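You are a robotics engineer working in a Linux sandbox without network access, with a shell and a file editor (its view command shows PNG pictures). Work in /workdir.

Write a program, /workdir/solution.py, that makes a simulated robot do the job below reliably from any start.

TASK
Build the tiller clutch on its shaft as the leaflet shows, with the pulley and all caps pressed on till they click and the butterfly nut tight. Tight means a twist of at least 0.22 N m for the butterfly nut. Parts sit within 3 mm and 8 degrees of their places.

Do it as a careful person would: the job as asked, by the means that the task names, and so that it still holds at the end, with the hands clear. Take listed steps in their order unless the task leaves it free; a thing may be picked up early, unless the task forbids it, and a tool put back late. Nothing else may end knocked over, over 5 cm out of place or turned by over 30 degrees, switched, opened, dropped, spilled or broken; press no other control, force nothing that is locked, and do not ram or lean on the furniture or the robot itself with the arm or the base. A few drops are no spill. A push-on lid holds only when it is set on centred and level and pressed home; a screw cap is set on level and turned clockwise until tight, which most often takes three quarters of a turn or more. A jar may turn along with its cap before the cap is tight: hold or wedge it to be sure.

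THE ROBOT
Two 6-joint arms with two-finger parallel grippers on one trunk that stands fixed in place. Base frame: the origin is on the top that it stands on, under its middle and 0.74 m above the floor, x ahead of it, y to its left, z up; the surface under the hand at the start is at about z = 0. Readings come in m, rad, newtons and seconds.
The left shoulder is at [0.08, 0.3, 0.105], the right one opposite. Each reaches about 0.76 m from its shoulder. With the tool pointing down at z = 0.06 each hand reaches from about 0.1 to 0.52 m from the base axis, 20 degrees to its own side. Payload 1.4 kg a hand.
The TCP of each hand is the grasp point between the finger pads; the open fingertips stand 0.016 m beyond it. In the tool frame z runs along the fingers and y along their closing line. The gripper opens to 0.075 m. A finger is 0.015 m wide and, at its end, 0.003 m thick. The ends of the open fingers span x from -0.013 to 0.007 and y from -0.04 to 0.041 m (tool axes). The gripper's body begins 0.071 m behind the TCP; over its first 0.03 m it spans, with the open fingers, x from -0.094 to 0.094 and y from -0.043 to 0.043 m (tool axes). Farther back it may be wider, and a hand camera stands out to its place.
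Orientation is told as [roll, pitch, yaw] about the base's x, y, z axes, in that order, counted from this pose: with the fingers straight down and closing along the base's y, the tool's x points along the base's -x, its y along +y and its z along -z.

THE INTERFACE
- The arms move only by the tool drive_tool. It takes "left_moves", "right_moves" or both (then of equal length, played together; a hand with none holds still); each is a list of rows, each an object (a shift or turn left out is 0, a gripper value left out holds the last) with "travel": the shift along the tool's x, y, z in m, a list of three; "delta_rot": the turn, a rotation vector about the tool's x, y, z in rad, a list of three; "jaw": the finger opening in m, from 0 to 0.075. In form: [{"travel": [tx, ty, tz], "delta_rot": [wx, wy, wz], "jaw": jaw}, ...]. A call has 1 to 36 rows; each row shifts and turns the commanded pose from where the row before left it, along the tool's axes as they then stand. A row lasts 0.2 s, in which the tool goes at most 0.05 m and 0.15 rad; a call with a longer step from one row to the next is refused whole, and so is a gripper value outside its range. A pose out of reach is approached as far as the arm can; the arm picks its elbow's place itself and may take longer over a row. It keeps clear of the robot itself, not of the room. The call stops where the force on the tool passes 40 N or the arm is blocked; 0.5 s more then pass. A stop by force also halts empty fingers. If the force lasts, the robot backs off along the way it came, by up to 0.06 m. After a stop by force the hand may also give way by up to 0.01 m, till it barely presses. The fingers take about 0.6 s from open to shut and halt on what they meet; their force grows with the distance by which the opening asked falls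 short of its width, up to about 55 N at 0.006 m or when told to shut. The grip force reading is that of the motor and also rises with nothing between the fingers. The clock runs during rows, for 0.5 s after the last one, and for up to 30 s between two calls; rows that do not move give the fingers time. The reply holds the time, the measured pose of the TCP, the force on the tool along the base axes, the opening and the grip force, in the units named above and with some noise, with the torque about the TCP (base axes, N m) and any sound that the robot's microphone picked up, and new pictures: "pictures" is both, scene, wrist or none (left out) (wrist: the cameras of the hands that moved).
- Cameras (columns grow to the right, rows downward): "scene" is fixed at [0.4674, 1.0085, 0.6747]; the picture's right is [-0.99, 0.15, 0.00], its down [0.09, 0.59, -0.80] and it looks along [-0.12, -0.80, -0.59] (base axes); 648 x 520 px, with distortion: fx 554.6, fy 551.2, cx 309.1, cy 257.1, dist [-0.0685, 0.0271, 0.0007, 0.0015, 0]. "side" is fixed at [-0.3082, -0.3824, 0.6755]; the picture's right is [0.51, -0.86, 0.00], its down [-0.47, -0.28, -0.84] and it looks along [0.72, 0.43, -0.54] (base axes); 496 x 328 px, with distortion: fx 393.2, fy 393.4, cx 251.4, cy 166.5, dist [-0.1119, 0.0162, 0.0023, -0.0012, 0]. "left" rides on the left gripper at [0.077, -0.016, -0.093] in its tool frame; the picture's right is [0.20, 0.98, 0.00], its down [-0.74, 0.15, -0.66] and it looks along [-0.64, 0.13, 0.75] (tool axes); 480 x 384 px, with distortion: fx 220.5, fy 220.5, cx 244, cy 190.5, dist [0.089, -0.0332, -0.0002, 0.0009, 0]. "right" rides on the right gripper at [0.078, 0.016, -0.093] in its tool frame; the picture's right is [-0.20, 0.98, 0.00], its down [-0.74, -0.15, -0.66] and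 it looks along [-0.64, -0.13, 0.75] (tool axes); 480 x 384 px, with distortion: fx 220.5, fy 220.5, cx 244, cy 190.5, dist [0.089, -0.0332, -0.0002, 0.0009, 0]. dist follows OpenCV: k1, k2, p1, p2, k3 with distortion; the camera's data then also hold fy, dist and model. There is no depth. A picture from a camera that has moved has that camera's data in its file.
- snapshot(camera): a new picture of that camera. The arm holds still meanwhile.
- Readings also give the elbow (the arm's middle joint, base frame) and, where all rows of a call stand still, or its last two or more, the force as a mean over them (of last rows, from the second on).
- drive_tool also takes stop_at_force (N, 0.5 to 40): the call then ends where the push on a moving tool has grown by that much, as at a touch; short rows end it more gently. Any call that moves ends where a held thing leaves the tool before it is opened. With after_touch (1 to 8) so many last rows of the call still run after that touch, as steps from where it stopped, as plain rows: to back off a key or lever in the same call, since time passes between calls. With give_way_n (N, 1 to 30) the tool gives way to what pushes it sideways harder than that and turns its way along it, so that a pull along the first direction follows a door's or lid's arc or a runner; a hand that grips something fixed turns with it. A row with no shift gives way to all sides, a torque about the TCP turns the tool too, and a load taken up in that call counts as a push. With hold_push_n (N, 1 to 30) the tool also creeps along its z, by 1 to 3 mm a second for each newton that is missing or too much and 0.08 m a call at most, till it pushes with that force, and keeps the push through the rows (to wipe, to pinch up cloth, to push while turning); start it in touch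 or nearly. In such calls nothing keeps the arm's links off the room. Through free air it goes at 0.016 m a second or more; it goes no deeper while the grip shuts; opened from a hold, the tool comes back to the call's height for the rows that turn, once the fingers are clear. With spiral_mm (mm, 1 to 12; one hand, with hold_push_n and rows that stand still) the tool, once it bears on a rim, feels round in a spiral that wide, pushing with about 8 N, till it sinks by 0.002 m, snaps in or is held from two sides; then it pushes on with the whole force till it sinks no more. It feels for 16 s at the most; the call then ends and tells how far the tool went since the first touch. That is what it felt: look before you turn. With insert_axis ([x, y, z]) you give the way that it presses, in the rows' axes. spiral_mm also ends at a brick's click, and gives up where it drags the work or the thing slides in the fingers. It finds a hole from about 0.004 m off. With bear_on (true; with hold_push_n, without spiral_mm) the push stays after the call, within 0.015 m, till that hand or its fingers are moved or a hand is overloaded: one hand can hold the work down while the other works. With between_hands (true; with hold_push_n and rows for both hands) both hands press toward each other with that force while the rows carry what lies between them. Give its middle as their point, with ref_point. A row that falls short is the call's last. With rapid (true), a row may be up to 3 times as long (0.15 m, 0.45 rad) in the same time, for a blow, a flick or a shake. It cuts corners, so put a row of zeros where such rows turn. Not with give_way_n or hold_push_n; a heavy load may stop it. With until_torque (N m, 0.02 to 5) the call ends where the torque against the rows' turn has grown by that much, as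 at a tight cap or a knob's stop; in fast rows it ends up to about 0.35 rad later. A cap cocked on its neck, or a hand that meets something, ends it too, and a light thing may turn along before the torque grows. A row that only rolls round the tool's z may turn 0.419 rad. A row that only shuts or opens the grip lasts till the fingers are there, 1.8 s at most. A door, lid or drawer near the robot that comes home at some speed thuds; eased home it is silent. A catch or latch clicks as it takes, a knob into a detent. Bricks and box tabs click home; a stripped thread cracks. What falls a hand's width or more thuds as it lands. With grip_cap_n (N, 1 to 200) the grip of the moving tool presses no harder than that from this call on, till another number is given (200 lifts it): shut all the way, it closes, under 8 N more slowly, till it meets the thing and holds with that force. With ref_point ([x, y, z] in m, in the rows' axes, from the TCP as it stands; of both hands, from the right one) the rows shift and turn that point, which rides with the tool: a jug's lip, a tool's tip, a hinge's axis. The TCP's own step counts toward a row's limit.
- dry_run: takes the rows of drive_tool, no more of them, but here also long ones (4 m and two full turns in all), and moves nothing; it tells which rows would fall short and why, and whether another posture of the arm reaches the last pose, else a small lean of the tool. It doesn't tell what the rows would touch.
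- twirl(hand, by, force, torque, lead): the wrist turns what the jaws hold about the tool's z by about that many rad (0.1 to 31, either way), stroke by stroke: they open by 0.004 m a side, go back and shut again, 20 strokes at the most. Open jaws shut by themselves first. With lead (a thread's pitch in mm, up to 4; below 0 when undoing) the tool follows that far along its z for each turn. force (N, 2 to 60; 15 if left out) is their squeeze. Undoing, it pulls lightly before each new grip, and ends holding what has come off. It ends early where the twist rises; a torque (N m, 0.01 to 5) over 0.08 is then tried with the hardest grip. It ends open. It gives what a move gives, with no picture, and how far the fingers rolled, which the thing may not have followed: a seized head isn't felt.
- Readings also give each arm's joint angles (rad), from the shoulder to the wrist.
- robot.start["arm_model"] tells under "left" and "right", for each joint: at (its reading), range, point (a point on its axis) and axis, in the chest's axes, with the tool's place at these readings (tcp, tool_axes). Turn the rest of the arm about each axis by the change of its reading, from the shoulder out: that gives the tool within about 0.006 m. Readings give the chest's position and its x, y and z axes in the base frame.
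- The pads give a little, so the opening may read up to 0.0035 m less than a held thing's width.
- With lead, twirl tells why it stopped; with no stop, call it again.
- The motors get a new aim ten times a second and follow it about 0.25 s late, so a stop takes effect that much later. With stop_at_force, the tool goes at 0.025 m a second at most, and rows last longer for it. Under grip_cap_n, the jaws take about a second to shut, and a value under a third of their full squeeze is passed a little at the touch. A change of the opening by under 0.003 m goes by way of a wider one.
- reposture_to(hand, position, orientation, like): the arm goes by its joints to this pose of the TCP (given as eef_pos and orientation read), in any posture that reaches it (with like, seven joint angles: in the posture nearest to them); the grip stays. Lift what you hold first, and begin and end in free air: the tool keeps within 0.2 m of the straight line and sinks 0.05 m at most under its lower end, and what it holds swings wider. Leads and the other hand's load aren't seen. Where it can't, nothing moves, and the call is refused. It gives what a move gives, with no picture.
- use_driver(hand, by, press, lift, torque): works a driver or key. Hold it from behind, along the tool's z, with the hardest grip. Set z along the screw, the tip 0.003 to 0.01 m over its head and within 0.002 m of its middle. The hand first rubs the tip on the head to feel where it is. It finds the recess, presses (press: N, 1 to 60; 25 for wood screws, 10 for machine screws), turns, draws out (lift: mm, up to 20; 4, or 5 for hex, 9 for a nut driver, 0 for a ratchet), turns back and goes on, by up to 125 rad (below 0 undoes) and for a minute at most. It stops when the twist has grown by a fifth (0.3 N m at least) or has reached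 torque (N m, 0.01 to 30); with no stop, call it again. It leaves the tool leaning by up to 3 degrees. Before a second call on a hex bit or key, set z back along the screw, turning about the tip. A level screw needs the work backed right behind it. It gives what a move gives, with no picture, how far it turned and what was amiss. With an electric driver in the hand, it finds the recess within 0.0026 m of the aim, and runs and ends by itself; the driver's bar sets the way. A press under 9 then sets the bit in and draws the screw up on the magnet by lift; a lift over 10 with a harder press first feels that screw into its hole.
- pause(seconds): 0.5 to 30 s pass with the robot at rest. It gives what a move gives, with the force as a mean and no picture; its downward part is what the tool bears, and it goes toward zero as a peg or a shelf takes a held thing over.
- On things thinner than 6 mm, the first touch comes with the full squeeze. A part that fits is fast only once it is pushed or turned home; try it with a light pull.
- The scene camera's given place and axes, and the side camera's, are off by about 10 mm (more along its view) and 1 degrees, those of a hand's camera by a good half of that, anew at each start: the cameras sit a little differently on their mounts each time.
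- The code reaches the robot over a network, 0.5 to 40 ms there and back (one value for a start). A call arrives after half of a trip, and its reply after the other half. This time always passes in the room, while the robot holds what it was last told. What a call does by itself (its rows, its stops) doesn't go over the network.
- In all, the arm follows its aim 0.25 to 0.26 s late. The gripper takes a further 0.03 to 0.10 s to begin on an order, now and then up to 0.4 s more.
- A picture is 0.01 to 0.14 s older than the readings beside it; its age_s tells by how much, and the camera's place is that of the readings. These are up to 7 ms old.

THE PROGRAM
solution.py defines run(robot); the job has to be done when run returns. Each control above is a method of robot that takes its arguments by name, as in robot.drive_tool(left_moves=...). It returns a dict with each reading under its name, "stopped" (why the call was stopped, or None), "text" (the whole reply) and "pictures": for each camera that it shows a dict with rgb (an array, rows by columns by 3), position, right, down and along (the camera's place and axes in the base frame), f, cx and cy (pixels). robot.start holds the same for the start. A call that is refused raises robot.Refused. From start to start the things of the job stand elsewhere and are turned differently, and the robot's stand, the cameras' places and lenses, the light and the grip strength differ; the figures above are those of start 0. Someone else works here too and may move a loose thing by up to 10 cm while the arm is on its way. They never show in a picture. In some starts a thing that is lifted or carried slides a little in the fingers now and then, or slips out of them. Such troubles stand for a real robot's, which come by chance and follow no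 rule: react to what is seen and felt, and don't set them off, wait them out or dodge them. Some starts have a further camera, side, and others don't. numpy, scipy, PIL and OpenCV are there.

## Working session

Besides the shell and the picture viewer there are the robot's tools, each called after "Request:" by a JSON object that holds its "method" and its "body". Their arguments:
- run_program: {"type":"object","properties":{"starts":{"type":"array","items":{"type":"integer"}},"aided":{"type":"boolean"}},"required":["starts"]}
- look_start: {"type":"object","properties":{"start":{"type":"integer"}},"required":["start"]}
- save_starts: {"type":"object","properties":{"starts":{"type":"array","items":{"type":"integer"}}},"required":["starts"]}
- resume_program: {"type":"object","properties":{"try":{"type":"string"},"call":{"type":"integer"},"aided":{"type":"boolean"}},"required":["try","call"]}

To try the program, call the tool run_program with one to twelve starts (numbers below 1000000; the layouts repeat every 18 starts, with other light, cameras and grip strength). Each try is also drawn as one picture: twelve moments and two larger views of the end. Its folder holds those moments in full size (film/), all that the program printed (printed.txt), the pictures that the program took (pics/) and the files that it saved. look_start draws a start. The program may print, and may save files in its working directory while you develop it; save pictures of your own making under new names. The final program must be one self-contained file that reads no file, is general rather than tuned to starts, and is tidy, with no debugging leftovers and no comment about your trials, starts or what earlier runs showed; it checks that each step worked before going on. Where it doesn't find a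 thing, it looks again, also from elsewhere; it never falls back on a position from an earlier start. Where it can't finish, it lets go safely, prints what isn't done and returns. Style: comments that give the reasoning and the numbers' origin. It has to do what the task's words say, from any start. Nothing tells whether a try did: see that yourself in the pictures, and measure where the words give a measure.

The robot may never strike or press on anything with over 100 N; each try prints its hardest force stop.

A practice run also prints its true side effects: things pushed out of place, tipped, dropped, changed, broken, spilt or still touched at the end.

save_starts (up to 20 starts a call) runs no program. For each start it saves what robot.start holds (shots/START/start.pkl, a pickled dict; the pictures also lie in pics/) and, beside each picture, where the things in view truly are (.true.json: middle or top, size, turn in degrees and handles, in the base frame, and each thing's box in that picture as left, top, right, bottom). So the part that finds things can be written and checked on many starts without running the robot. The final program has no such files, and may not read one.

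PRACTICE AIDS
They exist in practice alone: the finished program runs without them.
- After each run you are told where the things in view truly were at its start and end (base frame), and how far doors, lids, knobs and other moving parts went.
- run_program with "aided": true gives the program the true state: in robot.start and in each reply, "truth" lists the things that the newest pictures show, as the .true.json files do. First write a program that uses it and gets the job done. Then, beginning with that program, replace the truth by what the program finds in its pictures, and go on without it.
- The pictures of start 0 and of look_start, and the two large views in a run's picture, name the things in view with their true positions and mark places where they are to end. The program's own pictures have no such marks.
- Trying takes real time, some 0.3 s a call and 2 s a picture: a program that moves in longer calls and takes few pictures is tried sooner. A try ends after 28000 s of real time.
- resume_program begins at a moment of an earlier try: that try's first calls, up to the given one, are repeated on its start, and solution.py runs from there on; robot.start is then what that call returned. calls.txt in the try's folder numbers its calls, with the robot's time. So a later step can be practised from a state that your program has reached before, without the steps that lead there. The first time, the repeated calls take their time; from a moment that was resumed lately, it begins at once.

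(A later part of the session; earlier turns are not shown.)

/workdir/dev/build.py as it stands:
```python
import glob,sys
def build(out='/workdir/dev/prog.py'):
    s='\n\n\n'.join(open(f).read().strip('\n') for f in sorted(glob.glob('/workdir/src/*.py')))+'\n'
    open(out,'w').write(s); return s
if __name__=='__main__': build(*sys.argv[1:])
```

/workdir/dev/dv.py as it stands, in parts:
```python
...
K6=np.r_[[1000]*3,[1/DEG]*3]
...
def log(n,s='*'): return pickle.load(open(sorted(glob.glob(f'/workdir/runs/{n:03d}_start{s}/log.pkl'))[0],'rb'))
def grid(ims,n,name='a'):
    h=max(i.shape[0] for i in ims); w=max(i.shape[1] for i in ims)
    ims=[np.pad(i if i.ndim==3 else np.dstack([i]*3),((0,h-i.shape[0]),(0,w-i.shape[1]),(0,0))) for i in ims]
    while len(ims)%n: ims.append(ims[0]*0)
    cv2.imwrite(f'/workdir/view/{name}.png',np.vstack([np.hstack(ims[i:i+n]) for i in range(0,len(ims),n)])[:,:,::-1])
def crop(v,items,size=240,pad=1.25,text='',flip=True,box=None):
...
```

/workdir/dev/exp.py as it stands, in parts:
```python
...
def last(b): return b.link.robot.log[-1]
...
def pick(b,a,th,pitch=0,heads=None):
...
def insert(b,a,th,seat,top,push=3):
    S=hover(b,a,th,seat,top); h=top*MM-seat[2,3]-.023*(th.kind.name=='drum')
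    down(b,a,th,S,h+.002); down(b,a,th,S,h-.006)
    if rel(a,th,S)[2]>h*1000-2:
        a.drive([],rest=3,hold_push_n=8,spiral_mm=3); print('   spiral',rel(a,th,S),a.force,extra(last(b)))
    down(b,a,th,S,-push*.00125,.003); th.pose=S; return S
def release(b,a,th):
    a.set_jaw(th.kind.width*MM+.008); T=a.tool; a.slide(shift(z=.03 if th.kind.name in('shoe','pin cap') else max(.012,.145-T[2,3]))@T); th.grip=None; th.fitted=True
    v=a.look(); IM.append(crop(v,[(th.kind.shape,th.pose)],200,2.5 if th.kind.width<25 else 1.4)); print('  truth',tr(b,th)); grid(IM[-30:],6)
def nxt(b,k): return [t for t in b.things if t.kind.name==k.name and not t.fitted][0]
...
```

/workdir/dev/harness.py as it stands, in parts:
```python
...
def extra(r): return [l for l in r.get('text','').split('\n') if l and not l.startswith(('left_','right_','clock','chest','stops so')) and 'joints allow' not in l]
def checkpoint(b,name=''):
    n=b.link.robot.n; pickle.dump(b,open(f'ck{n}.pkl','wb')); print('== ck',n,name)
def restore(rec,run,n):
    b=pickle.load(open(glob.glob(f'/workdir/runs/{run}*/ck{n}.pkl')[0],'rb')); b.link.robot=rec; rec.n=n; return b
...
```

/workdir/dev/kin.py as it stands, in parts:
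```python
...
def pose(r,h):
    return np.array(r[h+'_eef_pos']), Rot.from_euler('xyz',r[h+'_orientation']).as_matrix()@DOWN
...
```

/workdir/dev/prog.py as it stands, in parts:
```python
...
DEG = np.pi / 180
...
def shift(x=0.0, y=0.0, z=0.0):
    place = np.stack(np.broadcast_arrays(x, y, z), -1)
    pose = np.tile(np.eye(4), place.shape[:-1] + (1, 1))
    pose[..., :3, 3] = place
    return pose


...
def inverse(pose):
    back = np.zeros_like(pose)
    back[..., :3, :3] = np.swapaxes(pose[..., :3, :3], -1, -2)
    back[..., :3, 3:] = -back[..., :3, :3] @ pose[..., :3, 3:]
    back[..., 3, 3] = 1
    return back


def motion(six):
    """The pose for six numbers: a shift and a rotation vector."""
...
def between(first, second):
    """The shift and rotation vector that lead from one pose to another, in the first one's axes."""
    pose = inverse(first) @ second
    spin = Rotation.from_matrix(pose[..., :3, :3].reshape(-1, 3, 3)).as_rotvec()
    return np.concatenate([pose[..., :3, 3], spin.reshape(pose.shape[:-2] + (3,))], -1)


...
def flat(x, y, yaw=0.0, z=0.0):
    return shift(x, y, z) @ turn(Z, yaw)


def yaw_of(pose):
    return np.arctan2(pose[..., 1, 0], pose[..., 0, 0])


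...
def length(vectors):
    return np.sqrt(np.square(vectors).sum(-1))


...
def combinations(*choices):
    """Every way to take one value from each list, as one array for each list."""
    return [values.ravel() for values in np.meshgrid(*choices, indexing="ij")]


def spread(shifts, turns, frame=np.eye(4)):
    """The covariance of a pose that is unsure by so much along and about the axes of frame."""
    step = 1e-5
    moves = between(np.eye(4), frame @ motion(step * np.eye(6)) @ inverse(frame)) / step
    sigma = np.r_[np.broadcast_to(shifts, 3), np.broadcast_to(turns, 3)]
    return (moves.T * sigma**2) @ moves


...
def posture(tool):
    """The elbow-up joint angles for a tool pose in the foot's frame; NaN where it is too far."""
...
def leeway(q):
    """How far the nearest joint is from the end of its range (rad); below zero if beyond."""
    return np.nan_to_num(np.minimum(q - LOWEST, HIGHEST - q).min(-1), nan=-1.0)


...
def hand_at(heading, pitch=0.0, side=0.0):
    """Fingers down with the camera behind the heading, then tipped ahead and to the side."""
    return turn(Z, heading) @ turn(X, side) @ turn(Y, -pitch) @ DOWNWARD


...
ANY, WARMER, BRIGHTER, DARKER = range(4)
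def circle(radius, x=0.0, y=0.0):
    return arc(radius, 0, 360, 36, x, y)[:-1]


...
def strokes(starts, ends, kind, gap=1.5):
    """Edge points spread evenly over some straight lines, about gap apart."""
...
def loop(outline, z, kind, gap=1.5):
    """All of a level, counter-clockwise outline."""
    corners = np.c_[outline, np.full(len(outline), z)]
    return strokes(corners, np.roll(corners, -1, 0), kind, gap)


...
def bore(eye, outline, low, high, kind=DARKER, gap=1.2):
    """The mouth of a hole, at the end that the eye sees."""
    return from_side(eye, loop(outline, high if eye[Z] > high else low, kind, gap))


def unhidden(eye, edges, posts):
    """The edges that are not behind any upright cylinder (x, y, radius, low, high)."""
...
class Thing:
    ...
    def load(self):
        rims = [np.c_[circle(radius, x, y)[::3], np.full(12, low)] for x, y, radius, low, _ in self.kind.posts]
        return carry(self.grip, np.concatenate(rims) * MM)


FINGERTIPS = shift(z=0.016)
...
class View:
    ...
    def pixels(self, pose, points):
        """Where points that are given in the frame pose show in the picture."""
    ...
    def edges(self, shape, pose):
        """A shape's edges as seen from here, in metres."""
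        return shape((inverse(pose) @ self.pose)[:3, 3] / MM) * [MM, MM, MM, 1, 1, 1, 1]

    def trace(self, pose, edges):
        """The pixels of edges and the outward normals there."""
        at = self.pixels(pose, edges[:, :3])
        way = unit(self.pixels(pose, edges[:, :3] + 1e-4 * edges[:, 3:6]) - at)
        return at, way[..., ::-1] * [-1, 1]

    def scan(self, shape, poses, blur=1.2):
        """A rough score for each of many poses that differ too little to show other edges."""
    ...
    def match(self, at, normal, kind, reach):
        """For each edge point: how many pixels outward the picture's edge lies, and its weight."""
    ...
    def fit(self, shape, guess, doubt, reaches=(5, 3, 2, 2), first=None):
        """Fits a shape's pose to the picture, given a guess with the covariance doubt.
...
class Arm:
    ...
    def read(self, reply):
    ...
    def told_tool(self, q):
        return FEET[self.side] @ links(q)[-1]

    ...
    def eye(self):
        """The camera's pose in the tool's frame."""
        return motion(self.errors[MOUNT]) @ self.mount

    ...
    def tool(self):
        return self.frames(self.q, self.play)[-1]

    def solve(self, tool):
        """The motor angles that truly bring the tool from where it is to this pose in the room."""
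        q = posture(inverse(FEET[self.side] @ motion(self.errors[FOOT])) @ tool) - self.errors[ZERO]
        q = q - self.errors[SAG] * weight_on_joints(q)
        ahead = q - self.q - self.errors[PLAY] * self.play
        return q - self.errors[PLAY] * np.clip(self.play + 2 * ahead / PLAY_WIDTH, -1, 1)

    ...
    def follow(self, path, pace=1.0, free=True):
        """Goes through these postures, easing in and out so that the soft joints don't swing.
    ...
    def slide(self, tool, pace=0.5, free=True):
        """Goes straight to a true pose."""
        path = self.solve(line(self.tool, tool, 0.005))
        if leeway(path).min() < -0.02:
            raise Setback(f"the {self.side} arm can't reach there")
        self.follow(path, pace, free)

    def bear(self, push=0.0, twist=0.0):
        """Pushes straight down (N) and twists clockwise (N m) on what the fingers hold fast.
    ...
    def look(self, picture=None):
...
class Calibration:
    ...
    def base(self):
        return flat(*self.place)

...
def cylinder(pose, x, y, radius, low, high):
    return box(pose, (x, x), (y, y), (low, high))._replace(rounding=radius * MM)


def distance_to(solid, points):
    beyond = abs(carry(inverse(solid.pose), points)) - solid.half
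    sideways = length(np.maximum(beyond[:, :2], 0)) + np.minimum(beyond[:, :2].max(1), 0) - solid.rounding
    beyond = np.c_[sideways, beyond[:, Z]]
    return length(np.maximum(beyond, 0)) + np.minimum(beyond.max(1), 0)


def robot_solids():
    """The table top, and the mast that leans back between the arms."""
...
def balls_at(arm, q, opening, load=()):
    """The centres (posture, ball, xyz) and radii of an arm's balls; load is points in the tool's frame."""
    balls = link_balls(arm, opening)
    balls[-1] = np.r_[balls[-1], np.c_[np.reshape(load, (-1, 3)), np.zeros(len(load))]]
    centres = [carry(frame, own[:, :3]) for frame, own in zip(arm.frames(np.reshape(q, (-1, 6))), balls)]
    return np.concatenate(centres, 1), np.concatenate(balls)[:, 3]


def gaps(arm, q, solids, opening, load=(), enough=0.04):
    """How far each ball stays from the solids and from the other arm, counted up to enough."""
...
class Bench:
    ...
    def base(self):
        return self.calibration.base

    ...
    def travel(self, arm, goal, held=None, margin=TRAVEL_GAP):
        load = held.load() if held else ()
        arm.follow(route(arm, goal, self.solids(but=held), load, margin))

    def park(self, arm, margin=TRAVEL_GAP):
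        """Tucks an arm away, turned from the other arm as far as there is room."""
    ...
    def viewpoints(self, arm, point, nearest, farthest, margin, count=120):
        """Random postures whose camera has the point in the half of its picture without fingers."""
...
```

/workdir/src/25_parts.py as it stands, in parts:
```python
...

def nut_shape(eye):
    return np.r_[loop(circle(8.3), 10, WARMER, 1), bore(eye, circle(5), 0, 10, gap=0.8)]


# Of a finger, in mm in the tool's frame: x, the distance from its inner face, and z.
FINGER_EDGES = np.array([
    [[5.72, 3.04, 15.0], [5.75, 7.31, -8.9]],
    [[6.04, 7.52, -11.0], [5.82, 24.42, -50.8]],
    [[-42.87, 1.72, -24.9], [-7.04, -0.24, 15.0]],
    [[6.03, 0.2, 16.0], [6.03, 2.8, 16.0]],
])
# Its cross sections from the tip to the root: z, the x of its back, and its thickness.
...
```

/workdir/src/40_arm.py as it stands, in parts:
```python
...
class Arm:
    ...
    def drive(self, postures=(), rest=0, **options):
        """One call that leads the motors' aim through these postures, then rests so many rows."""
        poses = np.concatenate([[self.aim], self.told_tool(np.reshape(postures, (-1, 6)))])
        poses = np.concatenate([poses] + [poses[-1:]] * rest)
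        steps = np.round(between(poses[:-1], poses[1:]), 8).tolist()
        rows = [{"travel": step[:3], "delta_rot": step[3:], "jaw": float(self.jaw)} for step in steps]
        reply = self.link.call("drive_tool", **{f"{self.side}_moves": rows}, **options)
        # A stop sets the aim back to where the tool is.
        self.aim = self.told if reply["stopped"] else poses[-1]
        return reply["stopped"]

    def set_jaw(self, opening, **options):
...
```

```bash
cd /workdir/dev && python3 -c "
from harness import *
for n in (18,19):
  for r in log(n):
    if r.get('heard'): print(n,r['n'],r['heard'],len(r['args'].get('right_moves',[])),r['args'].get('right_moves',[{}])[-1],r['right_contact_force'])
"
cd /workdir && cat > solution.py <<'E'
import sys; sys.path.insert(0,'/workdir/dev')
from exp import *
@guarded
def run(rec):
    b=restore(rec,'018',349); l,r=b.arms; a=l; th=nxt(b,TOP_WASHER)
    S=a.tool@th.grip; S[:3,3]=b.base[:3,3]+[0,0,.095]; G=S@inverse(th.grip)
    a.slide(shift(z=.02)@G,.1,False); print((a.tool@th.grip-S)[:3,3]*1000)
    a.slide(shift(z=.003)@G,.15,False); print((a.tool@th.grip-S)[:3,3]*1000,a.force); a.bear(); th.pose=S
    release(b,a,th); b.park(a); checkpoint(b)
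    a=r; th=nxt(b,NUT); V=[]; a.jaw=.075
    for k in range(9):
        q=b.viewpoints(a,th.pose[:3,3]+[0,0,.01],.11,.15,.012); b.travel(a,q[0]); v=a.look(); v.arm=None; V.append(v)
    pickle.dump((V,th.pose),open('nut.pkl','wb')); checkpoint(b)
    grid([crop(v,[(NUT.shape,th.pose)],300,3.5) for v in V],3)
E
```

```text
18 269 snap 3 {'travel': [0.0, -0.0, 0.0], 'delta_rot': [0.0, 0.0, 0.0], 'jaw': 0.0} [0.8, 0.4, 2.2]
19 267 snap 5 {'travel': [-0.00021414, 0.00027777, -0.00066964], 'delta_rot': [1.944e-05, 0.00103388, 0.00010603], 'jaw': 0.0} [-2.0, -1.5, -6.1]
```

Request:
{"method": "resume_program", "body": {"try": "018_start29", "call": 349, "aided": true}}

```text
start 29: the program ran to its end; ended at 508 s after 25 calls; force stops 0; side effects: none; picture: runs/020_start29/film.png
truly, at the start (base frame, m): clutch shoe middle [0.196, 0.214, 0.007], turned -21.0 degrees; clutch shoe middle [0.432, 0.045, 0.007], turned 177.0 degrees; clutch shoe middle [0.232, 0.436, 0.007], turned -96.0 degrees; thrust washer middle [0.398, 0.227, 0.023], turned -104.0 degrees; bearing sleeve middle [0.422, -0.181, 0.014], turned 136.0 degrees; clutch drum middle [0.309, -0.168, 0.025], turned -88.0 degrees; top washer middle [0.385, 0.173, 0.023], turned -104.0 degrees; pin cap middle [0.251, 0.325, 0.005], turned 177.0 degrees; pin cap middle [0.332, 0.314, 0.005], turned 143.0 degrees; pin cap middle [0.181, 0.136, 0.005], turned 150.0 degrees; belt pulley middle [0.424, -0.274, 0.009], turned -19.0 degrees; butterfly nut middle [0.211, -0.202, 0.011], turned 60.0 degrees; thread cap middle [0.219, -0.065, 0.007], turned 87.0 degrees; washer peg board middle [0.391, 0.2, 0.014], turned -104.0 degrees; clutch leaflet middle [0.594, 0.173, 0.133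], turned -94.0 degrees
truly, at the end (base frame, m): clutch drum middle [0.305, 0.051, 0.071], turned -61.0 degrees; top washer middle [0.305, 0.051, 0.099], turned -83.0 degrees; belt pulley middle [0.305, 0.051, 0.081], turned 30.0 degrees; butterfly nut middle [0.211, -0.202, 0.011], turned 60.0 degrees; thread cap middle [0.219, -0.065, 0.007], turned 87.0 degrees; washer peg board middle [0.389, 0.201, 0.014], turned -104.0 degrees
[ 0.38 -0.32 22.01]
[0.08 0.06 3.88] [ 0.3 -1.1  1.8]
  truth (array([ 0.6,  1.4, 99. ]), -83.0, 0)
== ck 356 
== ck 374 
{'drive_tool': (15, 32), 'snapshot': (10, 10)} cpu 1
```

View /workdir/view/a.png

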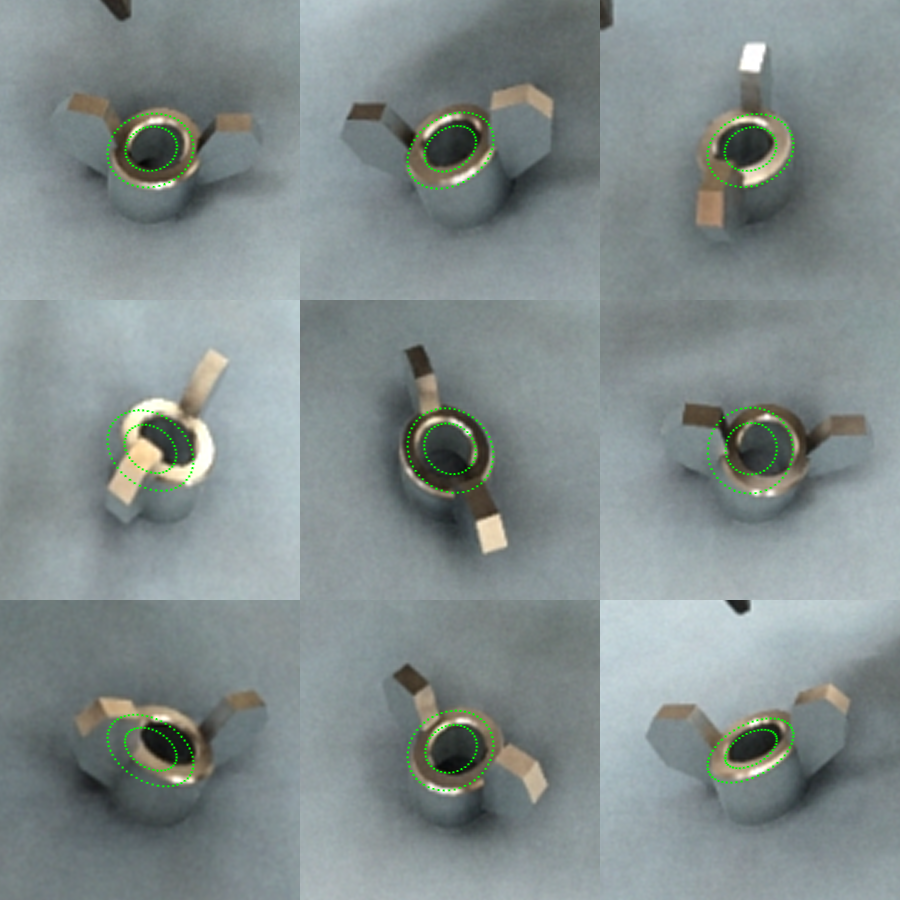

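```bash
cd /workdir/dev && cat dims.py
```

```text
from dv import *
P8=pickle.load(open('p8.pkl','rb'))
def cap(eye,r,h,c): return prism(eye,circle(r),0,h,WARMER,chamfer=c,gap=1)
def ringp(eye,r,h,c,b,kind=WARMER): return np.r_[prism(eye,circle(r),0,h,kind,chamfer=c),bore(eye,circle(b),0,h)]
def pulley(eye,r,h,b,t): return unhidden(eye,np.r_[loop(circle(r),h,WARMER),prism(eye,circle(r),0,t,ANY,gap=4),bore(eye,circle(b),0,h)],[(0,0,r,h-t,h),(0,0,19,t,h)])
def drum(eye,r,h,c,hr,hh,hc,b): return unhidden(eye,np.r_[prism(eye,circle(r),0,h,DARKER,chamfer=c,gap=2),loop(circle(hr),hh-hc,BRIGHTER),bore(eye,circle(b),0,hh-hc)],[(0,0,hr,h,hh-hc)])
def shoe(eye,ri,ro,rl,a,l0,l1,h,pr,pa,b0,b1):
    o=np.r_[arc(ro,-a,l0,3),arc(rl,l0,l1,12),arc(ro,l1,a,1),arc(ri,a,-a,10)]
    return np.r_[prism(eye,o,0,h,ANY),bore(eye,circle(b0,pr*np.cos(pa*DEG),-pr*np.sin(pa*DEG)),0,h,gap=.8),bore(eye,circle(b1,pr*np.cos(pa*DEG),pr*np.sin(pa*DEG)),0,h,gap=.8)]
M={'pin cap':(cap,dict(r=7,h=10,c=1)),'thread':(cap,dict(r=7.5,h=14,c=2)),'sleeve':(ringp,dict(r=10,h=28,c=.8,b=7)),'thrust':(partial(ringp,kind=ANY),dict(r=17,h=3,c=.3,b=6.7)),
 'pulley':(pulley,dict(r=28,h=18,b=15,t=2.5)),'drum':(drum,dict(r=48.5,h=28,c=1,hr=14.5,hh=50,hc=1,b=11)),'shoe':(shoe,dict(ri=22.5,ro=41.5,rl=44,a=50,l0=-31,l1=48,h=13,pr=33,pa=35,b0=3.7,b1=2.8))}
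ims=[]
for tag,(f,D) in M.items():
    V=[]
    for t,pic,T,tr in P8:
        if t==tag:
            v=View(pic,T); x=min([x for x in tr if tag in x['name']],key=lambda x:length(v.pixels(np.eye(4),[x['centre']])[0]-[240,140]))
            g=flat(*x['centre'][:2],x['yaw']*DEG,x['centre'][2]-x['size'][2]/2 if tag=='thrust' else 0)@shift(-.0307*(tag=='shoe')); V.append((v,g))
    D0=dict(D); dbt=spread([.002,.002,.0005],[.002,.002,.02])
    for it in range(8):
        A=np.eye(len(D)); b=np.array([D0[k]-D[k] for k in D]); F=[]
        for v,g in V:
            sh=partial(f,**D); ft=v.fit(sh,g,dbt); F.append(ft); E=v.edges(sh,ft.pose); at,n=v.trace(ft.pose,E); off,w=v.match(at,n,E[:,6],2); w=w/(1+(off/.7)**2)
            J=[]
            for k in D:
                E2=v.edges(partial(f,**{**D,k:D[k]+1e-5}),ft.pose)
                J.append(((v.pixels(ft.pose,E2[:,:3])-at)*n).sum(1)/1e-5 if len(E2)==len(E) else off*0)
            J=np.array(J).T; Jp=np.array([((v.pixels(ft.pose@motion(1e-6*e),E[:,:3])-at)*n).sum(1)/1e-6 for e in np.eye(6)]).T
            B=(J.T*w)@Jp; A+=(J.T*w)@J-B@np.linalg.inv((Jp.T*w)@Jp+np.linalg.inv(dbt)*.5)@B.T; b=b+J.T@(w*off)
        for k,d in zip(D,np.linalg.solve(A,b)): D[k]+=.8*d
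    print(tag,{k:round(float(x),2) for k,x in D.items()},np.array([ft.score for ft in F]),*[between(g,ft.pose)[:3]*1000 for (v,g),ft in zip(V,F)])
    ims+=[crop(v,[(partial(f,**D),ft.pose)],300) for (v,g),ft in list(zip(V,F))[1:3]]
grid(ims,5)
```

```bash
cd /workdir/dev && cat > t10.py <<'E'
from dv import *
V,P=pickle.load(open('../runs/020_start29/nut.pkl','rb'))
def nut(eye,r,h,b,t,x0,x1,x2,z1,z2):
    ridge=np.array([[x0,-t,h],[x1,-t,z1],[x2,-t,z2],[x2,t,z2],[x1,t,z1],[x0,t,h]])
    E=[loop(circle(r),h-.7,WARMER,1.2),bore(eye,circle(b),0,h-.5,ANY)]
    for s in (1,-1):
        c=ridge*[s,s,1]; w=strokes(c[:-1],c[1:],WARMER,.8)
        E.append(w[(w[:,2]>z1-1.5)|(s*eye[0]<.3*eye[2])])
    return unhidden(eye,np.concatenate(E),[(x,0,2.5,4,17) for x in (-17,-13,13,17)])
D=dict(r=8.8,h=11,b=5.2,t=2,x0=8.5,x1=11.5,x2=17.5,z1=21,z2=21); f=nut
D0=dict(D); dbt=spread([.003,.003,.0005],[.002,.002,.05]); G=P@flat(*combinations(*[np.arange(-.006,.0061,.0005)]*2)); first=[G[v.scan(partial(f,**D),G).argmax()] for v in V]
for it in range(14):
    A=np.eye(len(D)); b=np.array([D0[k]-D[k] for k in D]); F=[]
    for v,g in zip(V,first):
        sh=partial(f,**D); ft=v.fit(sh,P,dbt,first=g); F.append(ft); E=v.edges(sh,ft.pose); at,n=v.trace(ft.pose,E); off,w=v.match(at,n,E[:,6],4 if it<7 else 2); w=w/(1+(off/(2 if it<7 else .7))**2)
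        J=[]
        for k in D:
            E2=v.edges(partial(f,**{**D,k:D[k]+1e-5}),ft.pose)
            J.append(((v.pixels(ft.pose,E2[:,:3])-at)*n).sum(1)/1e-5 if len(E2)==len(E) else off*0)
        J=np.array(J).T; Jp=np.array([((v.pixels(ft.pose@motion(1e-6*e),E[:,:3])-at)*n).sum(1)/1e-6 for e in np.eye(6)]).T
        B=(J.T*w)@Jp; A+=(J.T*w)@J-B@np.linalg.inv((Jp.T*w)@Jp+np.linalg.inv(dbt)*.5)@B.T; b=b+J.T@(w*off)
    for k,d in zip(D,np.linalg.solve(A,b)): D[k]+=.8*d
    first=[ft.pose for ft in F]
print({k:round(float(x),2) for k,x in D.items()},np.array([ft.score for ft in F])); print(np.array([between(P,ft.pose)*K6 for ft in F]))
grid([crop(v,[(partial(f,**D),ft.pose)],260,1.4) for v,ft in zip(V,F)],5)
E
python3 t10.py
```

```text
{'r': 8.57, 'h': 12.66, 'b': 5.23, 't': 2.01, 'x0': 7.36, 'x1': 10.31, 'x2': 16.91, 'z1': 20.86, 'z2': 21.83} [0.61 0.68 0.59 0.66 0.61 0.69 0.67 0.7  0.64]
[[-1.42  1.18 -0.01 -0.03  0.01  0.28]
 [-1.36  0.89 -0.21 -0.    0.02  0.  ]
 [-1.53  0.45  0.41  0.01 -0.   -0.23]
 [-1.94  2.21  0.32 -0.01  0.01  0.3 ]
 [-0.75  1.27 -0.4  -0.   -0.01 -0.29]
 [-2.46  1.19  0.39 -0.02  0.01 -0.03]
 [-1.96  1.46  0.21 -0.02  0.03  0.17]
 [-2.24  0.44 -0.01 -0.03  0.01 -0.08]
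 [-1.76  0.92 -0.44 -0.01  0.01 -0.09]]
```

View /workdir/view/a.png

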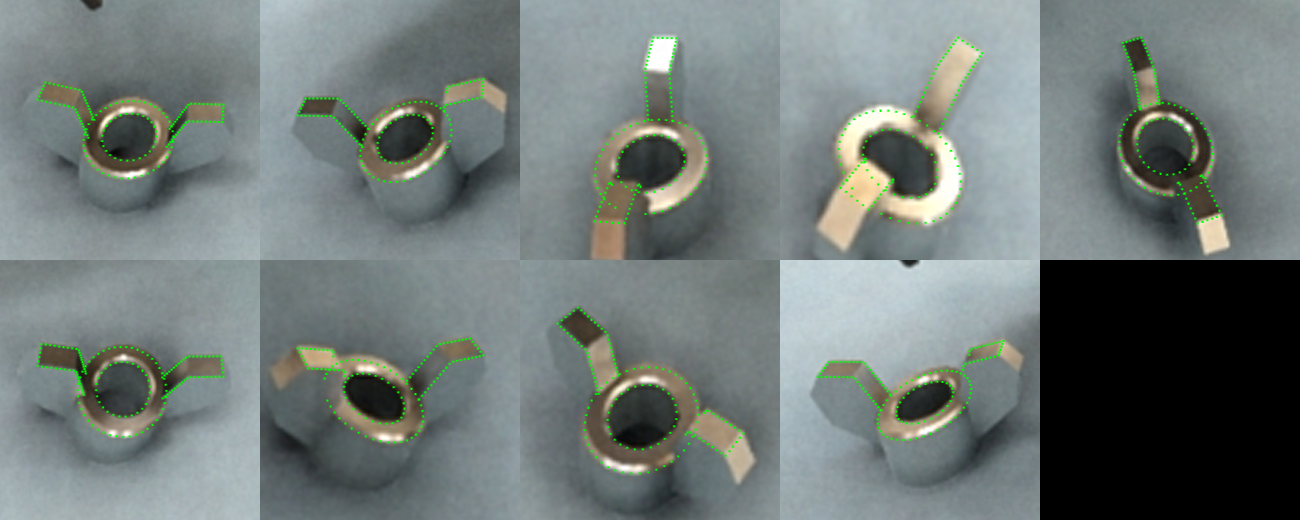

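```bash
cd /workdir && python3 - <<'E'
s=open('src/25_parts.py').read()
a=s.index("def nut_shape"); b=s.index("# Of a finger")
s=s[:a]+'''def nut_shape(eye):
    """The nut's sides mirror the table, so only its top ring and the ridges of its wings count."""
    ridge = np.array([[7.4, -2, 12.7], [10.3, -2, 20.9], [16.9, -2, 21.8], [16.9, 2, 21.8], [10.3, 2, 20.9], [7.4, 2, 12.7]])
    edges = [loop(circle(8.57), 12, WARMER, 1.2), bore(eye, circle(5.23), 0, 12.15, ANY)]
    for side in (1, -1):
        wing = strokes(ridge[:-1] * [side, side, 1], ridge[1:] * [side, side, 1], WARMER, 0.8)
        edges.append(wing[(wing[:, Z] > 19.5) | (side * eye[X] < 0.3 * eye[Z])])
    return unhidden(eye, np.concatenate(edges), [(x, 0, 2.5, 4, 17) for x in (-17, -13, 13, 17)])


'''+s[b:]
open('src/25_parts.py','w').write(s)
E
cd dev && cat > t10.py <<'E'
from dv import *
H=np.arange(-130,131,2)*DEG
for r in (.28,.33,.36,.41,.43,.46,.50,.52):
  for z in (.127,.103):
    o=[]
    for p in np.arange(0,.81,.1):
        q=posture(shift(r,0,z-.105)@hand_at(H,p)@inverse(FINGERTIPS)); ok=(leeway(q)>.03)&(q[:,2]>.45)
        runs=np.diff(np.flatnonzero(np.diff(np.r_[0,ok,0])))[::2]; o.append(int(runs.max()*2) if len(runs) else 0)
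    print(r,z,o)
E
python3 t10.py
```

```text
0.28 0.127 [250, 242, 234, 214, 198, 186, 178, 170, 162]
0.28 0.103 [250, 242, 234, 226, 218, 210, 194, 186, 174]
0.33 0.127 [246, 242, 222, 202, 190, 182, 174, 170, 166]
0.33 0.103 [246, 242, 234, 226, 214, 202, 190, 182, 174]
0.36 0.127 [74, 238, 202, 186, 182, 174, 170, 166, 162]
0.36 0.103 [246, 238, 234, 222, 202, 194, 186, 178, 174]
0.41 0.127 [0, 0, 142, 154, 158, 162, 162, 158, 158]
0.41 0.103 [52, 238, 198, 186, 182, 178, 174, 170, 166]
0.43 0.127 [0, 0, 98, 138, 150, 154, 154, 154, 154]
0.43 0.103 [26, 0, 166, 170, 170, 170, 166, 166, 162]
0.46 0.127 [0, 0, 0, 98, 126, 138, 146, 146, 150]
0.46 0.103 [0, 0, 86, 134, 150, 154, 154, 158, 158]
0.5 0.127 [0, 0, 0, 0, 70, 110, 122, 134, 138]
0.5 0.103 [0, 0, 0, 0, 106, 126, 138, 142, 146]
0.52 0.127 [0, 0, 0, 0, 0, 78, 106, 122, 130]
0.52 0.103 [0, 0, 0, 0, 54, 102, 122, 130, 138]
```

```bash
cd /workdir && cat > solution.py <<'E'
import sys; sys.path.insert(0,'/workdir/dev')
from exp import *
def rep(b,a,th,t): print(t,(inverse(b.base)@a.tool@th.grip)[:3,3]*1000,round(yaw_of(a.tool@th.grip)/DEG),a.force,a.torque,a.opening,extra(last(b)),[(t['centre'],t['yaw'],t['tilt']) for t in last(b)['truth'] if 'nut' in t['name']])
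@guarded
def run(rec):
    b=restore(rec,'020',374); l,r=b.arms; a=r; th=nxt(b,NUT); th.kind=NUT
    pick(b,a,th,.4); checkpoint(b)
    rad=np.arctan2(*(b.base-FEET['right'])[1::-1,3]); head=yaw_of(inverse(th.grip)@DOWNWARD)
    at=lambda z,h: flat(*b.base[:2,3],rad+h-head,z)@inverse(th.grip)
    b.travel(a,a.solve(at(.14,1.1)),th); a.slide(at(.13,1.1),.2); rep(b,a,th,'hover'); a.look()
    a.slide(at(.118,1.1),.1,False); rep(b,a,th,'peck'); checkpoint(b)
    for k in range(5):
        z=(a.tool@th.grip)[2,3]; a.slide(at(z-.005,1.1),.1,False); rep(b,a,th,'down')
    checkpoint(b); a.look()
    for h in np.arange(.9,-1.3,-.3):
        z=(a.tool@th.grip)[2,3]; a.follow(a.solve(at(z-.003,np.linspace(h+.25,h,6))),.5,False); rep(b,a,th,'turn')
    checkpoint(b); a.look()
E
```

```text
(no output)
```

Request:
{"method": "resume_program", "body": {"try": "020_start29", "call": 374, "aided": true}}

```text
start 29: the program ran to its end; ended at 514 s after 4 calls; force stops 0; side effects: none; picture: runs/021_start29/film.png
truly, at the start (base frame, m): clutch shoe middle [0.196, 0.214, 0.007], turned -21.0 degrees; clutch shoe middle [0.432, 0.045, 0.007], turned 177.0 degrees; clutch shoe middle [0.232, 0.436, 0.007], turned -96.0 degrees; thrust washer middle [0.398, 0.227, 0.023], turned -104.0 degrees; bearing sleeve middle [0.422, -0.181, 0.014], turned 136.0 degrees; clutch drum middle [0.309, -0.168, 0.025], turned -88.0 degrees; top washer middle [0.385, 0.173, 0.023], turned -104.0 degrees; pin cap middle [0.251, 0.325, 0.005], turned 177.0 degrees; pin cap middle [0.332, 0.314, 0.005], turned 143.0 degrees; pin cap middle [0.181, 0.136, 0.005], turned 150.0 degrees; belt pulley middle [0.424, -0.274, 0.009], turned -19.0 degrees; butterfly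 nut middle [0.211, -0.202, 0.011], turned 60.0 degrees; thread cap middle [0.219, -0.065, 0.007], turned 87.0 degrees; washer peg board middle [0.391, 0.2, 0.014], turned -104.0 degrees; clutch leaflet middle [0.594, 0.173, 0.133], turned -94.0 degrees
truly, at the end (base frame, m): bearing sleeve middle [0.305, 0.05, 0.083], turned 175.0 degrees; clutch drum middle [0.305, 0.051, 0.071], turned -61.0 degrees; top washer middle [0.305, 0.051, 0.099], turned -83.0 degrees; belt pulley middle [0.305, 0.051, 0.081], turned 30.0 degrees; butterfly nut middle [0.211, -0.202, 0.011], turned 60.0 degrees; thread cap middle [0.219, -0.065, 0.007], turned 87.0 degrees; washer peg board middle [0.389, 0.201, 0.014], turned -104.0 degrees
Traceback (most recent call last):
  File "/workdir/dev/harness.py", line 25, in run
    try: f(rec)
         ~^^^^^
  File "solution.py", line 7, in run
    pick(b,a,th,.4); checkpoint(b)
    ~~~~^^^^^^^^^^^
  File "/workdir/dev/exp.py", line 28, in pick
    a.jaw=min(.075,k.width*MM+.016); a.slide(shift(z=.02)@T); a.slide(T,.2); e=between(T,a.tool)*K6
                                                              ~~~~~~~^^^^^^
  File "/workdir/dev/prog.py", line 674, in slide
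    self.follow(path, pace, free)
    ~~~~~~~~~~~^^^^^^^^^^^^^^^^^^
  File "/workdir/dev/prog.py", line 665, in follow
    raise Setback(f"the {self.side} arm didn't get through ({stopped or 'it fell short'})")
prog.Setback: the right arm didn't get through (it fell short)

{'drive_tool': (3, 4), 'snapshot': (1, 1)} cpu 1
```

```bash
cd /workdir/dev && cat > t10.py <<'E'
from harness import *
L=log(21); b=pickle.load(open('../runs/020_start29/ck374.pkl','rb')); a=b.arms[1]; C=a.aim; print(a.bias/DEG)
for r in L[1:]:
    for w in r['args'].get('right_moves',[]): C=C@motion(w['travel']+w['delta_rot'])
    a.read(r) if 'right_eef_pos' in r else 0; print(a.q,(posture(inverse(FEET['right'])@C)-a.q)/DEG,between(a.told,C)*K6,a.force,extra(r))
E
python3 t10.py
```

```text
[-1.01 -0.55  0.6  -0.88 -0.43 -1.16]
[ 0.51 -0.57  2.47  0.88 -0.19 -0.54] [-0.62 -0.08  1.   -0.93 -0.74 -1.23] [ 1.99 -0.3   3.6  -0.39 -0.37 -0.67] [0.7 0.3 0.8] []
[ 0.51 -0.57  2.47  0.88 -0.19 -0.54] [-0.62 -0.08  1.   -0.93 -0.74 -1.23] [ 1.99 -0.3   3.6  -0.39 -0.37 -0.67] [0.7 0.3 0.8] ['taken']
[ 0.51 -0.57  2.49  0.85 -0.19 -0.54] [-0.33  0.32  5.06 -5.51 -0.58 -0.51] [10.06  1.85 19.97 -0.31 -0.41 -0.24] [1.4 0.5 2.1] ["right hand out of reach, approached as far as the arm can: row 2 (row 2: the arm would meet the robot's body; short by 0.007 m and 0.0 rad)"]
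[ 0.52 -0.56  2.49  0.85 -0.19 -0.53] [ -0.44   1.5   10.07 -11.68  -0.39  -0.68] [21.84  2.93 40.45 -0.11 -0.27 -0.31] [-0.6  0.  -0.1] ["right hand out of reach, approached as far as the arm can: row 4 (row 4: the arm would meet the robot's body; short by 0.006 m and 0.0 rad)"]
```

```bash
cd /workdir && cat > solution.py <<'E'
import sys; sys.path.insert(0,'/workdir/dev')
from exp import *
@guarded
def run(rec):
    b=restore(rec,'020',356); l,r=b.arms; a=r; R=np.random.default_rng(0); O=[]; t0=time.time()
    while len(O)<700 and time.time()-t0<450:
        if len(O)%2: rr,an=R.uniform(.05,.25),R.uniform(-1.2,1.2); x,y=.06+rr*np.cos(an),-.3+rr*np.sin(an)
        else: x,y=R.uniform(-.02,.16),R.uniform(-.2,.1); an=np.arctan2(y+.3,x-.06)
        T=shift(x,y,R.choice([.005,.05]))@hand_at(an+R.uniform(-2,2),R.uniform(-.65,.6),R.choice([0,0,R.uniform(-.5,.5)]))@inverse(FINGERTIPS)
        q=posture(inverse(FEET['right'])@T)
        if leeway(q)<.03: continue
        g=gaps(a,q,robot_solids()[1:],.04,enough=.1)[0,2:].min()
        if not -.02<g<.06: continue
        P=np.r_[[a.aim],a.told_tool(np.linspace(a.q,q,9)[1:])]; S=between(P[:-1],P[1:]).tolist()
        try: t=rec.dry_run(right_moves=[dict(travel=s[:3],delta_rot=s[3:]) for s in S])['text']
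        except rec.Refused as e: t='REF '+str(e)
        O.append((q,g,t))
        if len(O)<6: print(g,t[:400])
    pickle.dump((O,a.q),open('dry.pkl','wb'))
E
```

```text
(no output)
```

Request:
{"method": "resume_program", "body": {"try": "020_start29", "call": 356}}

```text
start 29: the program ran to its end; ended at 481 s after 700 calls; force stops 0; side effects: none; picture: runs/022_start29/film.png
truly, at the start (base frame, m): clutch shoe middle [0.196, 0.214, 0.007], turned -21.0 degrees; clutch shoe middle [0.432, 0.045, 0.007], turned 177.0 degrees; clutch shoe middle [0.232, 0.436, 0.007], turned -96.0 degrees; thrust washer middle [0.398, 0.227, 0.023], turned -104.0 degrees; bearing sleeve middle [0.422, -0.181, 0.014], turned 136.0 degrees; clutch drum middle [0.309, -0.168, 0.025], turned -88.0 degrees; top washer middle [0.385, 0.173, 0.023], turned -104.0 degrees; pin cap middle [0.251, 0.325, 0.005], turned 177.0 degrees; pin cap middle [0.332, 0.314, 0.005], turned 143.0 degrees; pin cap middle [0.181, 0.136, 0.005], turned 150.0 degrees; belt pulley middle [0.424, -0.274, 0.009], turned -19.0 degrees; butterfly nut middle [0.211, -0.202, 0.011], turned 60.0 degrees; thread cap middle [0.219, -0.065, 0.007], turned 87.0 degrees; washer peg board middle [0.391, 0.2, 0.014], turned -104.0 degrees; clutch leaflet middle [0.594, 0.173, 0.133], turned -94.0 degrees
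truly, at the end (base frame, m): bearing sleeve middle [0.305, 0.05, 0.083], turned 175.0 degrees; clutch drum middle [0.305, 0.051, 0.071], turned -61.0 degrees; top washer middle [0.305, 0.051, 0.099], turned -83.0 degrees; belt pulley middle [0.305, 0.051, 0.081], turned 30.0 degrees; butterfly nut middle [0.211, -0.202, 0.011], turned 60.0 degrees; thread cap middle [0.219, -0.065, 0.007], turned 87.0 degrees; washer peg board middle [0.389, 0.201, 0.014], turned -104.0 degrees
0.02961025537080923 every row is in reach
0.007278358252441844 right hand would fall short: row 8 (row 8: the arm would meet the robot's body; short by 0.024 m and 0.087 rad; no clear posture reaches the last pose from here; it does with the tool turned by [0.035, 0.262, -0.052] rad about the base axes)
0.003251843253617291 every row is in reach
0.047469341189430574 every row is in reach
0.01856657982295218 right hand would fall short: row 7, 8 (row 7: the arm would meet the robot's body; short by 0.012 m and 0.105 rad; another posture of the arm reaches the last pose)
{'dry_run': (700, 121)} cpu 4
```

```bash
cd /workdir/dev && cat > t10.py <<'E'
from harness import *
import re,collections
O,q0=pickle.load(open('../runs/022_start29/dry.pkl','rb')); b=pickle.load(open('../runs/020_start29/ck356.pkl','rb')); a=b.arms[1]; print(a.errors[:6]/DEG); a.errors=a.errors*0
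q=np.array([o[0] for o in O]); T=[o[2] for o in O]
print(collections.Counter(re.sub(r'-?[\d.]+,? ?','',t)[:150] for t in T))
bad=np.array(['no clear posture' in t for t in T]); good=np.array(['every row' in t for t in T]); oth=~bad&~good
c,r=balls_at(a,q,.064); P=c.reshape(-1,3)
D={n:(distance_to(s,P).reshape(len(q),-1)-r)[:,12:] for n,s in zip(['m0','m1','mast','foot'],robot_solids()[1:]+[cylinder(FEET['right'],0,0,48,-105,0)])}
ax=c[:,5:6]-c[:,:1]; h=c[:,12:]; sh=np.clip(((h-c[:,:1])*ax).sum(-1)/np.square(ax).sum(-1),0,1); D['upper']=length(h-c[:,:1]-sh[...,None]*ax)-r[0]-r[12:]
G=np.array([d.min(1) for d in D.values()]).T*1000; w=G.argmin(1)
for k,n in enumerate(D):
    m=w==k; print(n,m.sum(),'good lo',np.sort(G[m&good,k])[:8].round(),'bad hi',np.sort(G[m&bad,k])[-14:].round(),'oth',np.sort(G[m&oth,k])[-8:].round())
for i in np.flatnonzero(bad)[np.argsort(-G[bad].min(1))[:16]]: print(q[i],G[i].round(),list(D.values())[w[i]][i].argmin()+12,T[i][28:40])
E
python3 t10.py
```

```text
[-1.4   0.48 -0.28  0.78 -1.11  1.71]
Counter({'every row is in reach': 504, "right hand would fall short: row (row : the arm would meet the robot's body; short by m and rad; no clear posture reaches the last pose from here; it ": 113, "right hand would fall short: row (row : the arm would meet the robot's body; short by m and rad; no clear posture reaches the last pose from here)": 71, "right hand would fall short: row (row : the arm would meet the robot's body; short by m and rad; another posture of the arm reaches the last pose)": 12})
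m0 43 good lo [-2. -0.  3.  4.  5.  8. 15. 16.] bad hi [-23. -18. -17. -16. -16. -13. -10.  -9.  -9.  -8.  -8.  -0.] oth [22.]
m1 132 good lo [-14. -14. -13. -13. -12. -11. -11. -10.] bad hi [-21. -21. -21. -21. -20. -19. -19. -15. -15. -14. -13. -11.  -6.  22.] oth [-10.   7.]
mast 79 good lo [-22. -16. -15. -13. -13. -12. -12. -12.] bad hi [-21. -21. -20. -19. -18. -17. -17. -17. -13. -12.  -6.   1.  12.  15.] oth [-7. -6. -4.  3. 22. 23.]
foot 104 good lo [13. 14. 17. 18. 19. 20. 22. 24.] bad hi [15. 17. 20. 23. 24. 26. 26. 28. 31. 33. 35. 37. 41. 44.] oth []
upper 342 good lo [-15. -14. -14. -13. -13. -12. -12. -11.] bad hi [ 1.  2.  2.  7.  8. 10. 14. 18. 19. 24. 25. 26. 29. 40.] oth [-15.  -0.  14.]
[-1.31 -0.5   2.66  0.66 -0.5  -0.96] [338. 347. 361.  44.  55.] 39  row 8 (row 
[ 1.39 -0.38  2.61  0.95  0.22 -1.44] [77. 73. 76. 41. 45.] 110  row 8 (row 
[ 1.34 -0.03  2.28  1.3  -0.22  0.47] [51. 44. 59. 44. 40.] 99  row 8 (row 
[ 1.04 -0.28  2.61  0.96 -0.32  1.14] [71. 79. 81. 37. 39.] 107  row 8 (row 
[ 2.28 -0.3   2.61  0.97  0.31 -1.14] [63. 65. 70. 35. 37.] 106  row 8 (row 
[ 2.29 -0.04  2.56  1.    0.43 -0.82] [57. 66. 71. 33. 38.] 106  row 7, 8 (r
[ 1.66 -0.43  2.58  1.09 -0.45 -1.77] [68. 63. 44. 31. 31.] 106  row 8 (row 
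[ 1.3  -0.19  2.29  1.43 -0.42 -1.81] [88. 62. 67. 45. 29.] 106  row 8 (row 
[ 1.27 -0.42  2.56  1.08  0.21  1.47] [81. 65. 77. 28. 30.] 107  row 8 (row 
[ 1.32 -0.09  2.46  1.09 -0.09  0.64] [65. 61. 76. 26. 35.] 41  row 8 (row 
[ 1.28 -0.52  2.61  1.05 -0.1  -1.5 ] [83. 79. 94. 26. 28.] 108  row 8 (row 
[ 0.67 -0.12  2.38  1.25 -0.35  0.72] [105. 114. 128.  39.  26.] 107  row 8 (row 
[ 1.97 -0.54  2.61  0.97  0.12  0.9 ] [63. 52. 41. 27. 25.] 31  row 8 (row 
[ 0.4  -0.61  2.72  0.55  0.36  0.45] [179. 188. 203.  24.  40.] 39  row 8 (row 
[ 1.27 -0.26  2.49  1.21 -0.33 -1.85] [76. 66. 82. 30. 24.] 110  row 8 (row 
[ 2.4  -0.06  2.6   1.    0.45 -0.81] [69. 77. 92. 23. 30.] 106  row 8 (row 
```

```bash
cd /workdir/dev && cat >> t10.py <<'E'
print('----')
from scipy.optimize import differential_evolution
H=c[:,12:].reshape(-1,3); rr=r[12:]; m=good|bad
def GG(p):
    S=[cylinder(FEET['right'],0,0,p[0],-105,p[1]),box(FEET['right'],(-p[2],p[2]),(-p[3],p[3]),(-105,p[4]-105))]
    return np.c_[np.array([(distance_to(s,H).reshape(len(q),-1)-rr).min(1)*1000 for s in S]).T,G[:,:3]-p[5:8],G[:,4]-p[8]]
def loss(p):
    g=GG(p).min(1); return (3*np.log1p(np.maximum(g[bad]+1,0))).sum()+np.log1p(np.maximum(1-g[good],0)).sum()
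res=differential_evolution(loss,[(30,80),(-60,40),(20,90),(40,130),(5,50),(-20,10),(-20,10),(-20,10),(-20,10)],maxiter=40,popsize=8,seed=0,polish=False)
print(res.x.round(),res.fun); g=GG(res.x); print(np.sort(g.min(1)[bad])[-12:].round(),np.sort(g.min(1)[good])[:60].round()); print([(np.sum((g.argmin(1)==k)&bad),np.sum((g[:,k]<0)&good)) for k in range(6)])
E
python3 t10.py | sed -n '/----/,$p'
```

```text
----
[ 58.  15.  39. 100.  50.   1. -14. -12. -14.] 102.64483191770213
[-0. -0. -0.  0.  2.  2.  3.  3.  4.  4.  6.  8.] [-10.  -9.  -8.  -6.  -6.  -5.  -5.  -5.  -5.  -4.  -4.  -4.  -3.  -3.  -3.  -3.  -3.  -3.  -2.  -2.  -2.  -1.  -1.  -1.  -1.  -1.  -1.  -1.  -0.  -0.  -0.  -0.   0.   0.   0.   0.   0.
   1.   1.   1.   1.   1.   1.   1.   1.   1.   1.   2.   2.   2.   2.   2.   2.   2.   2.   2.   2.   2.   2.   2.]
[(np.int64(82), np.int64(11)), (np.int64(48), np.int64(7)), (np.int64(24), np.int64(4)), (np.int64(7), np.int64(1)), (np.int64(16), np.int64(7)), (np.int64(7), np.int64(2))]
```

```bash
cd /workdir && python3 - <<'E'
s=open('src/40_arm.py').read()
s=s.replace('''        # A stop sets the aim back to where the tool is.
        self.aim = self.told if reply["stopped"] else poses[-1]
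        return reply["stopped"]
''','''        stopped = reply["stopped"] or "out of reach" * ("out of reach" in reply["text"])
        # Either of these sets the aim back to where the tool is.
        self.aim = self.told if stopped else poses[-1]
        return stopped
''')
open('src/40_arm.py','w').write(s)
s=open('solution.py').read()
s=s.replace("a=r; th=nxt","b.park(r); a=l; th=nxt").replace("FEET['right']","FEET['left']").replace("th,.4)","th,.3)")
open('solution.py','w').write(s)
E
```

```text
(no output)
```

Request:
{"method": "resume_program", "body": {"try": "020_start29", "call": 374, "aided": true}}

```text
start 29: the program ran to its end; ended at 509 s after 1 calls; force stops 0; side effects: none; picture: runs/023_start29/film.png
truly, at the start (base frame, m): clutch shoe middle [0.196, 0.214, 0.007], turned -21.0 degrees; clutch shoe middle [0.432, 0.045, 0.007], turned 177.0 degrees; clutch shoe middle [0.232, 0.436, 0.007], turned -96.0 degrees; thrust washer middle [0.398, 0.227, 0.023], turned -104.0 degrees; bearing sleeve middle [0.422, -0.181, 0.014], turned 136.0 degrees; clutch drum middle [0.309, -0.168, 0.025], turned -88.0 degrees; top washer middle [0.385, 0.173, 0.023], turned -104.0 degrees; pin cap middle [0.251, 0.325, 0.005], turned 177.0 degrees; pin cap middle [0.332, 0.314, 0.005], turned 143.0 degrees; pin cap middle [0.181, 0.136, 0.005], turned 150.0 degrees; belt pulley middle [0.424, -0.274, 0.009], turned -19.0 degrees; butterfly nut middle [0.211, -0.202, 0.011], turned 60.0 degrees; thread cap middle [0.219, -0.065, 0.007], turned 87.0 degrees; washer peg board middle [0.391, 0.2, 0.014], turned -104.0 degrees; clutch leaflet middle [0.594, 0.173, 0.133], turned -94.0 degrees
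truly, at the end (base frame, m): clutch drum middle [0.305, 0.051, 0.071], turned -61.0 degrees; top washer middle [0.305, 0.051, 0.099], turned -83.0 degrees; belt pulley middle [0.305, 0.051, 0.081], turned 30.0 degrees; butterfly nut middle [0.211, -0.202, 0.011], turned 60.0 degrees; thread cap middle [0.219, -0.065, 0.007], turned 87.0 degrees; washer peg board middle [0.389, 0.201, 0.014], turned -104.0 degrees
0.04198455024488272 right hand would fall short: row 3, 4, 5, 6, 7, 8 (row 3: joint 3 at its end (1 is at the shoulder); short by 0.007 m and 0.052 rad; no clear posture reaches the last pose from here; it does with the tool turned by [-0.192, -0.192, 0.017] rad about the base axes)
{'dry_run': (1, 1)} cpu 447
```

```bash
cd /workdir && cat > solution.py <<'E'
import sys; sys.path.insert(0,'/workdir/dev')
from exp import *
def rep(b,a,th,t): print(t,(inverse(b.base)@a.tool@th.grip)[:3,3]*1000,round(yaw_of(a.tool@th.grip)/DEG),a.force,a.torque,a.opening,extra(last(b)),[(t['centre'],t['yaw'],t['tilt']) for t in last(b)['truth'] if 'nut' in t['name']])
@guarded
def run(rec):
    b=restore(rec,'020',374); l,r=b.arms; b.park(r); a=l; th=nxt(b,NUT); th.kind=NUT
    pick(b,a,th,.35); checkpoint(b)
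    rad=np.arctan2(*(b.base-FEET['left'])[1::-1,3]); head=yaw_of(inverse(th.grip)@DOWNWARD)
    at=lambda z,h: flat(*b.base[:2,3],rad+h-head,z)@inverse(th.grip)
    b.travel(a,a.solve(at(.14,1.4)),th); a.slide(at(.13,1.4),.2); rep(b,a,th,'hover'); a.look()
    a.slide(at(.118,1.4),.1,False); rep(b,a,th,'peck'); checkpoint(b)
    for k in range(5):
        z=(a.tool@th.grip)[2,3]; a.slide(at(z-.005,1.4),.1,False); rep(b,a,th,'down')
    checkpoint(b); a.look()
    for h in np.arange(1.1,-1.4,-.3):
        z=(a.tool@th.grip)[2,3]; a.follow(a.solve(at(z-.003,np.linspace(h+.25,h,6))),.5,False); rep(b,a,th,'turn')
    checkpoint(b); a.look(); grid(IM,4)
E
```

```text
(no output)
```

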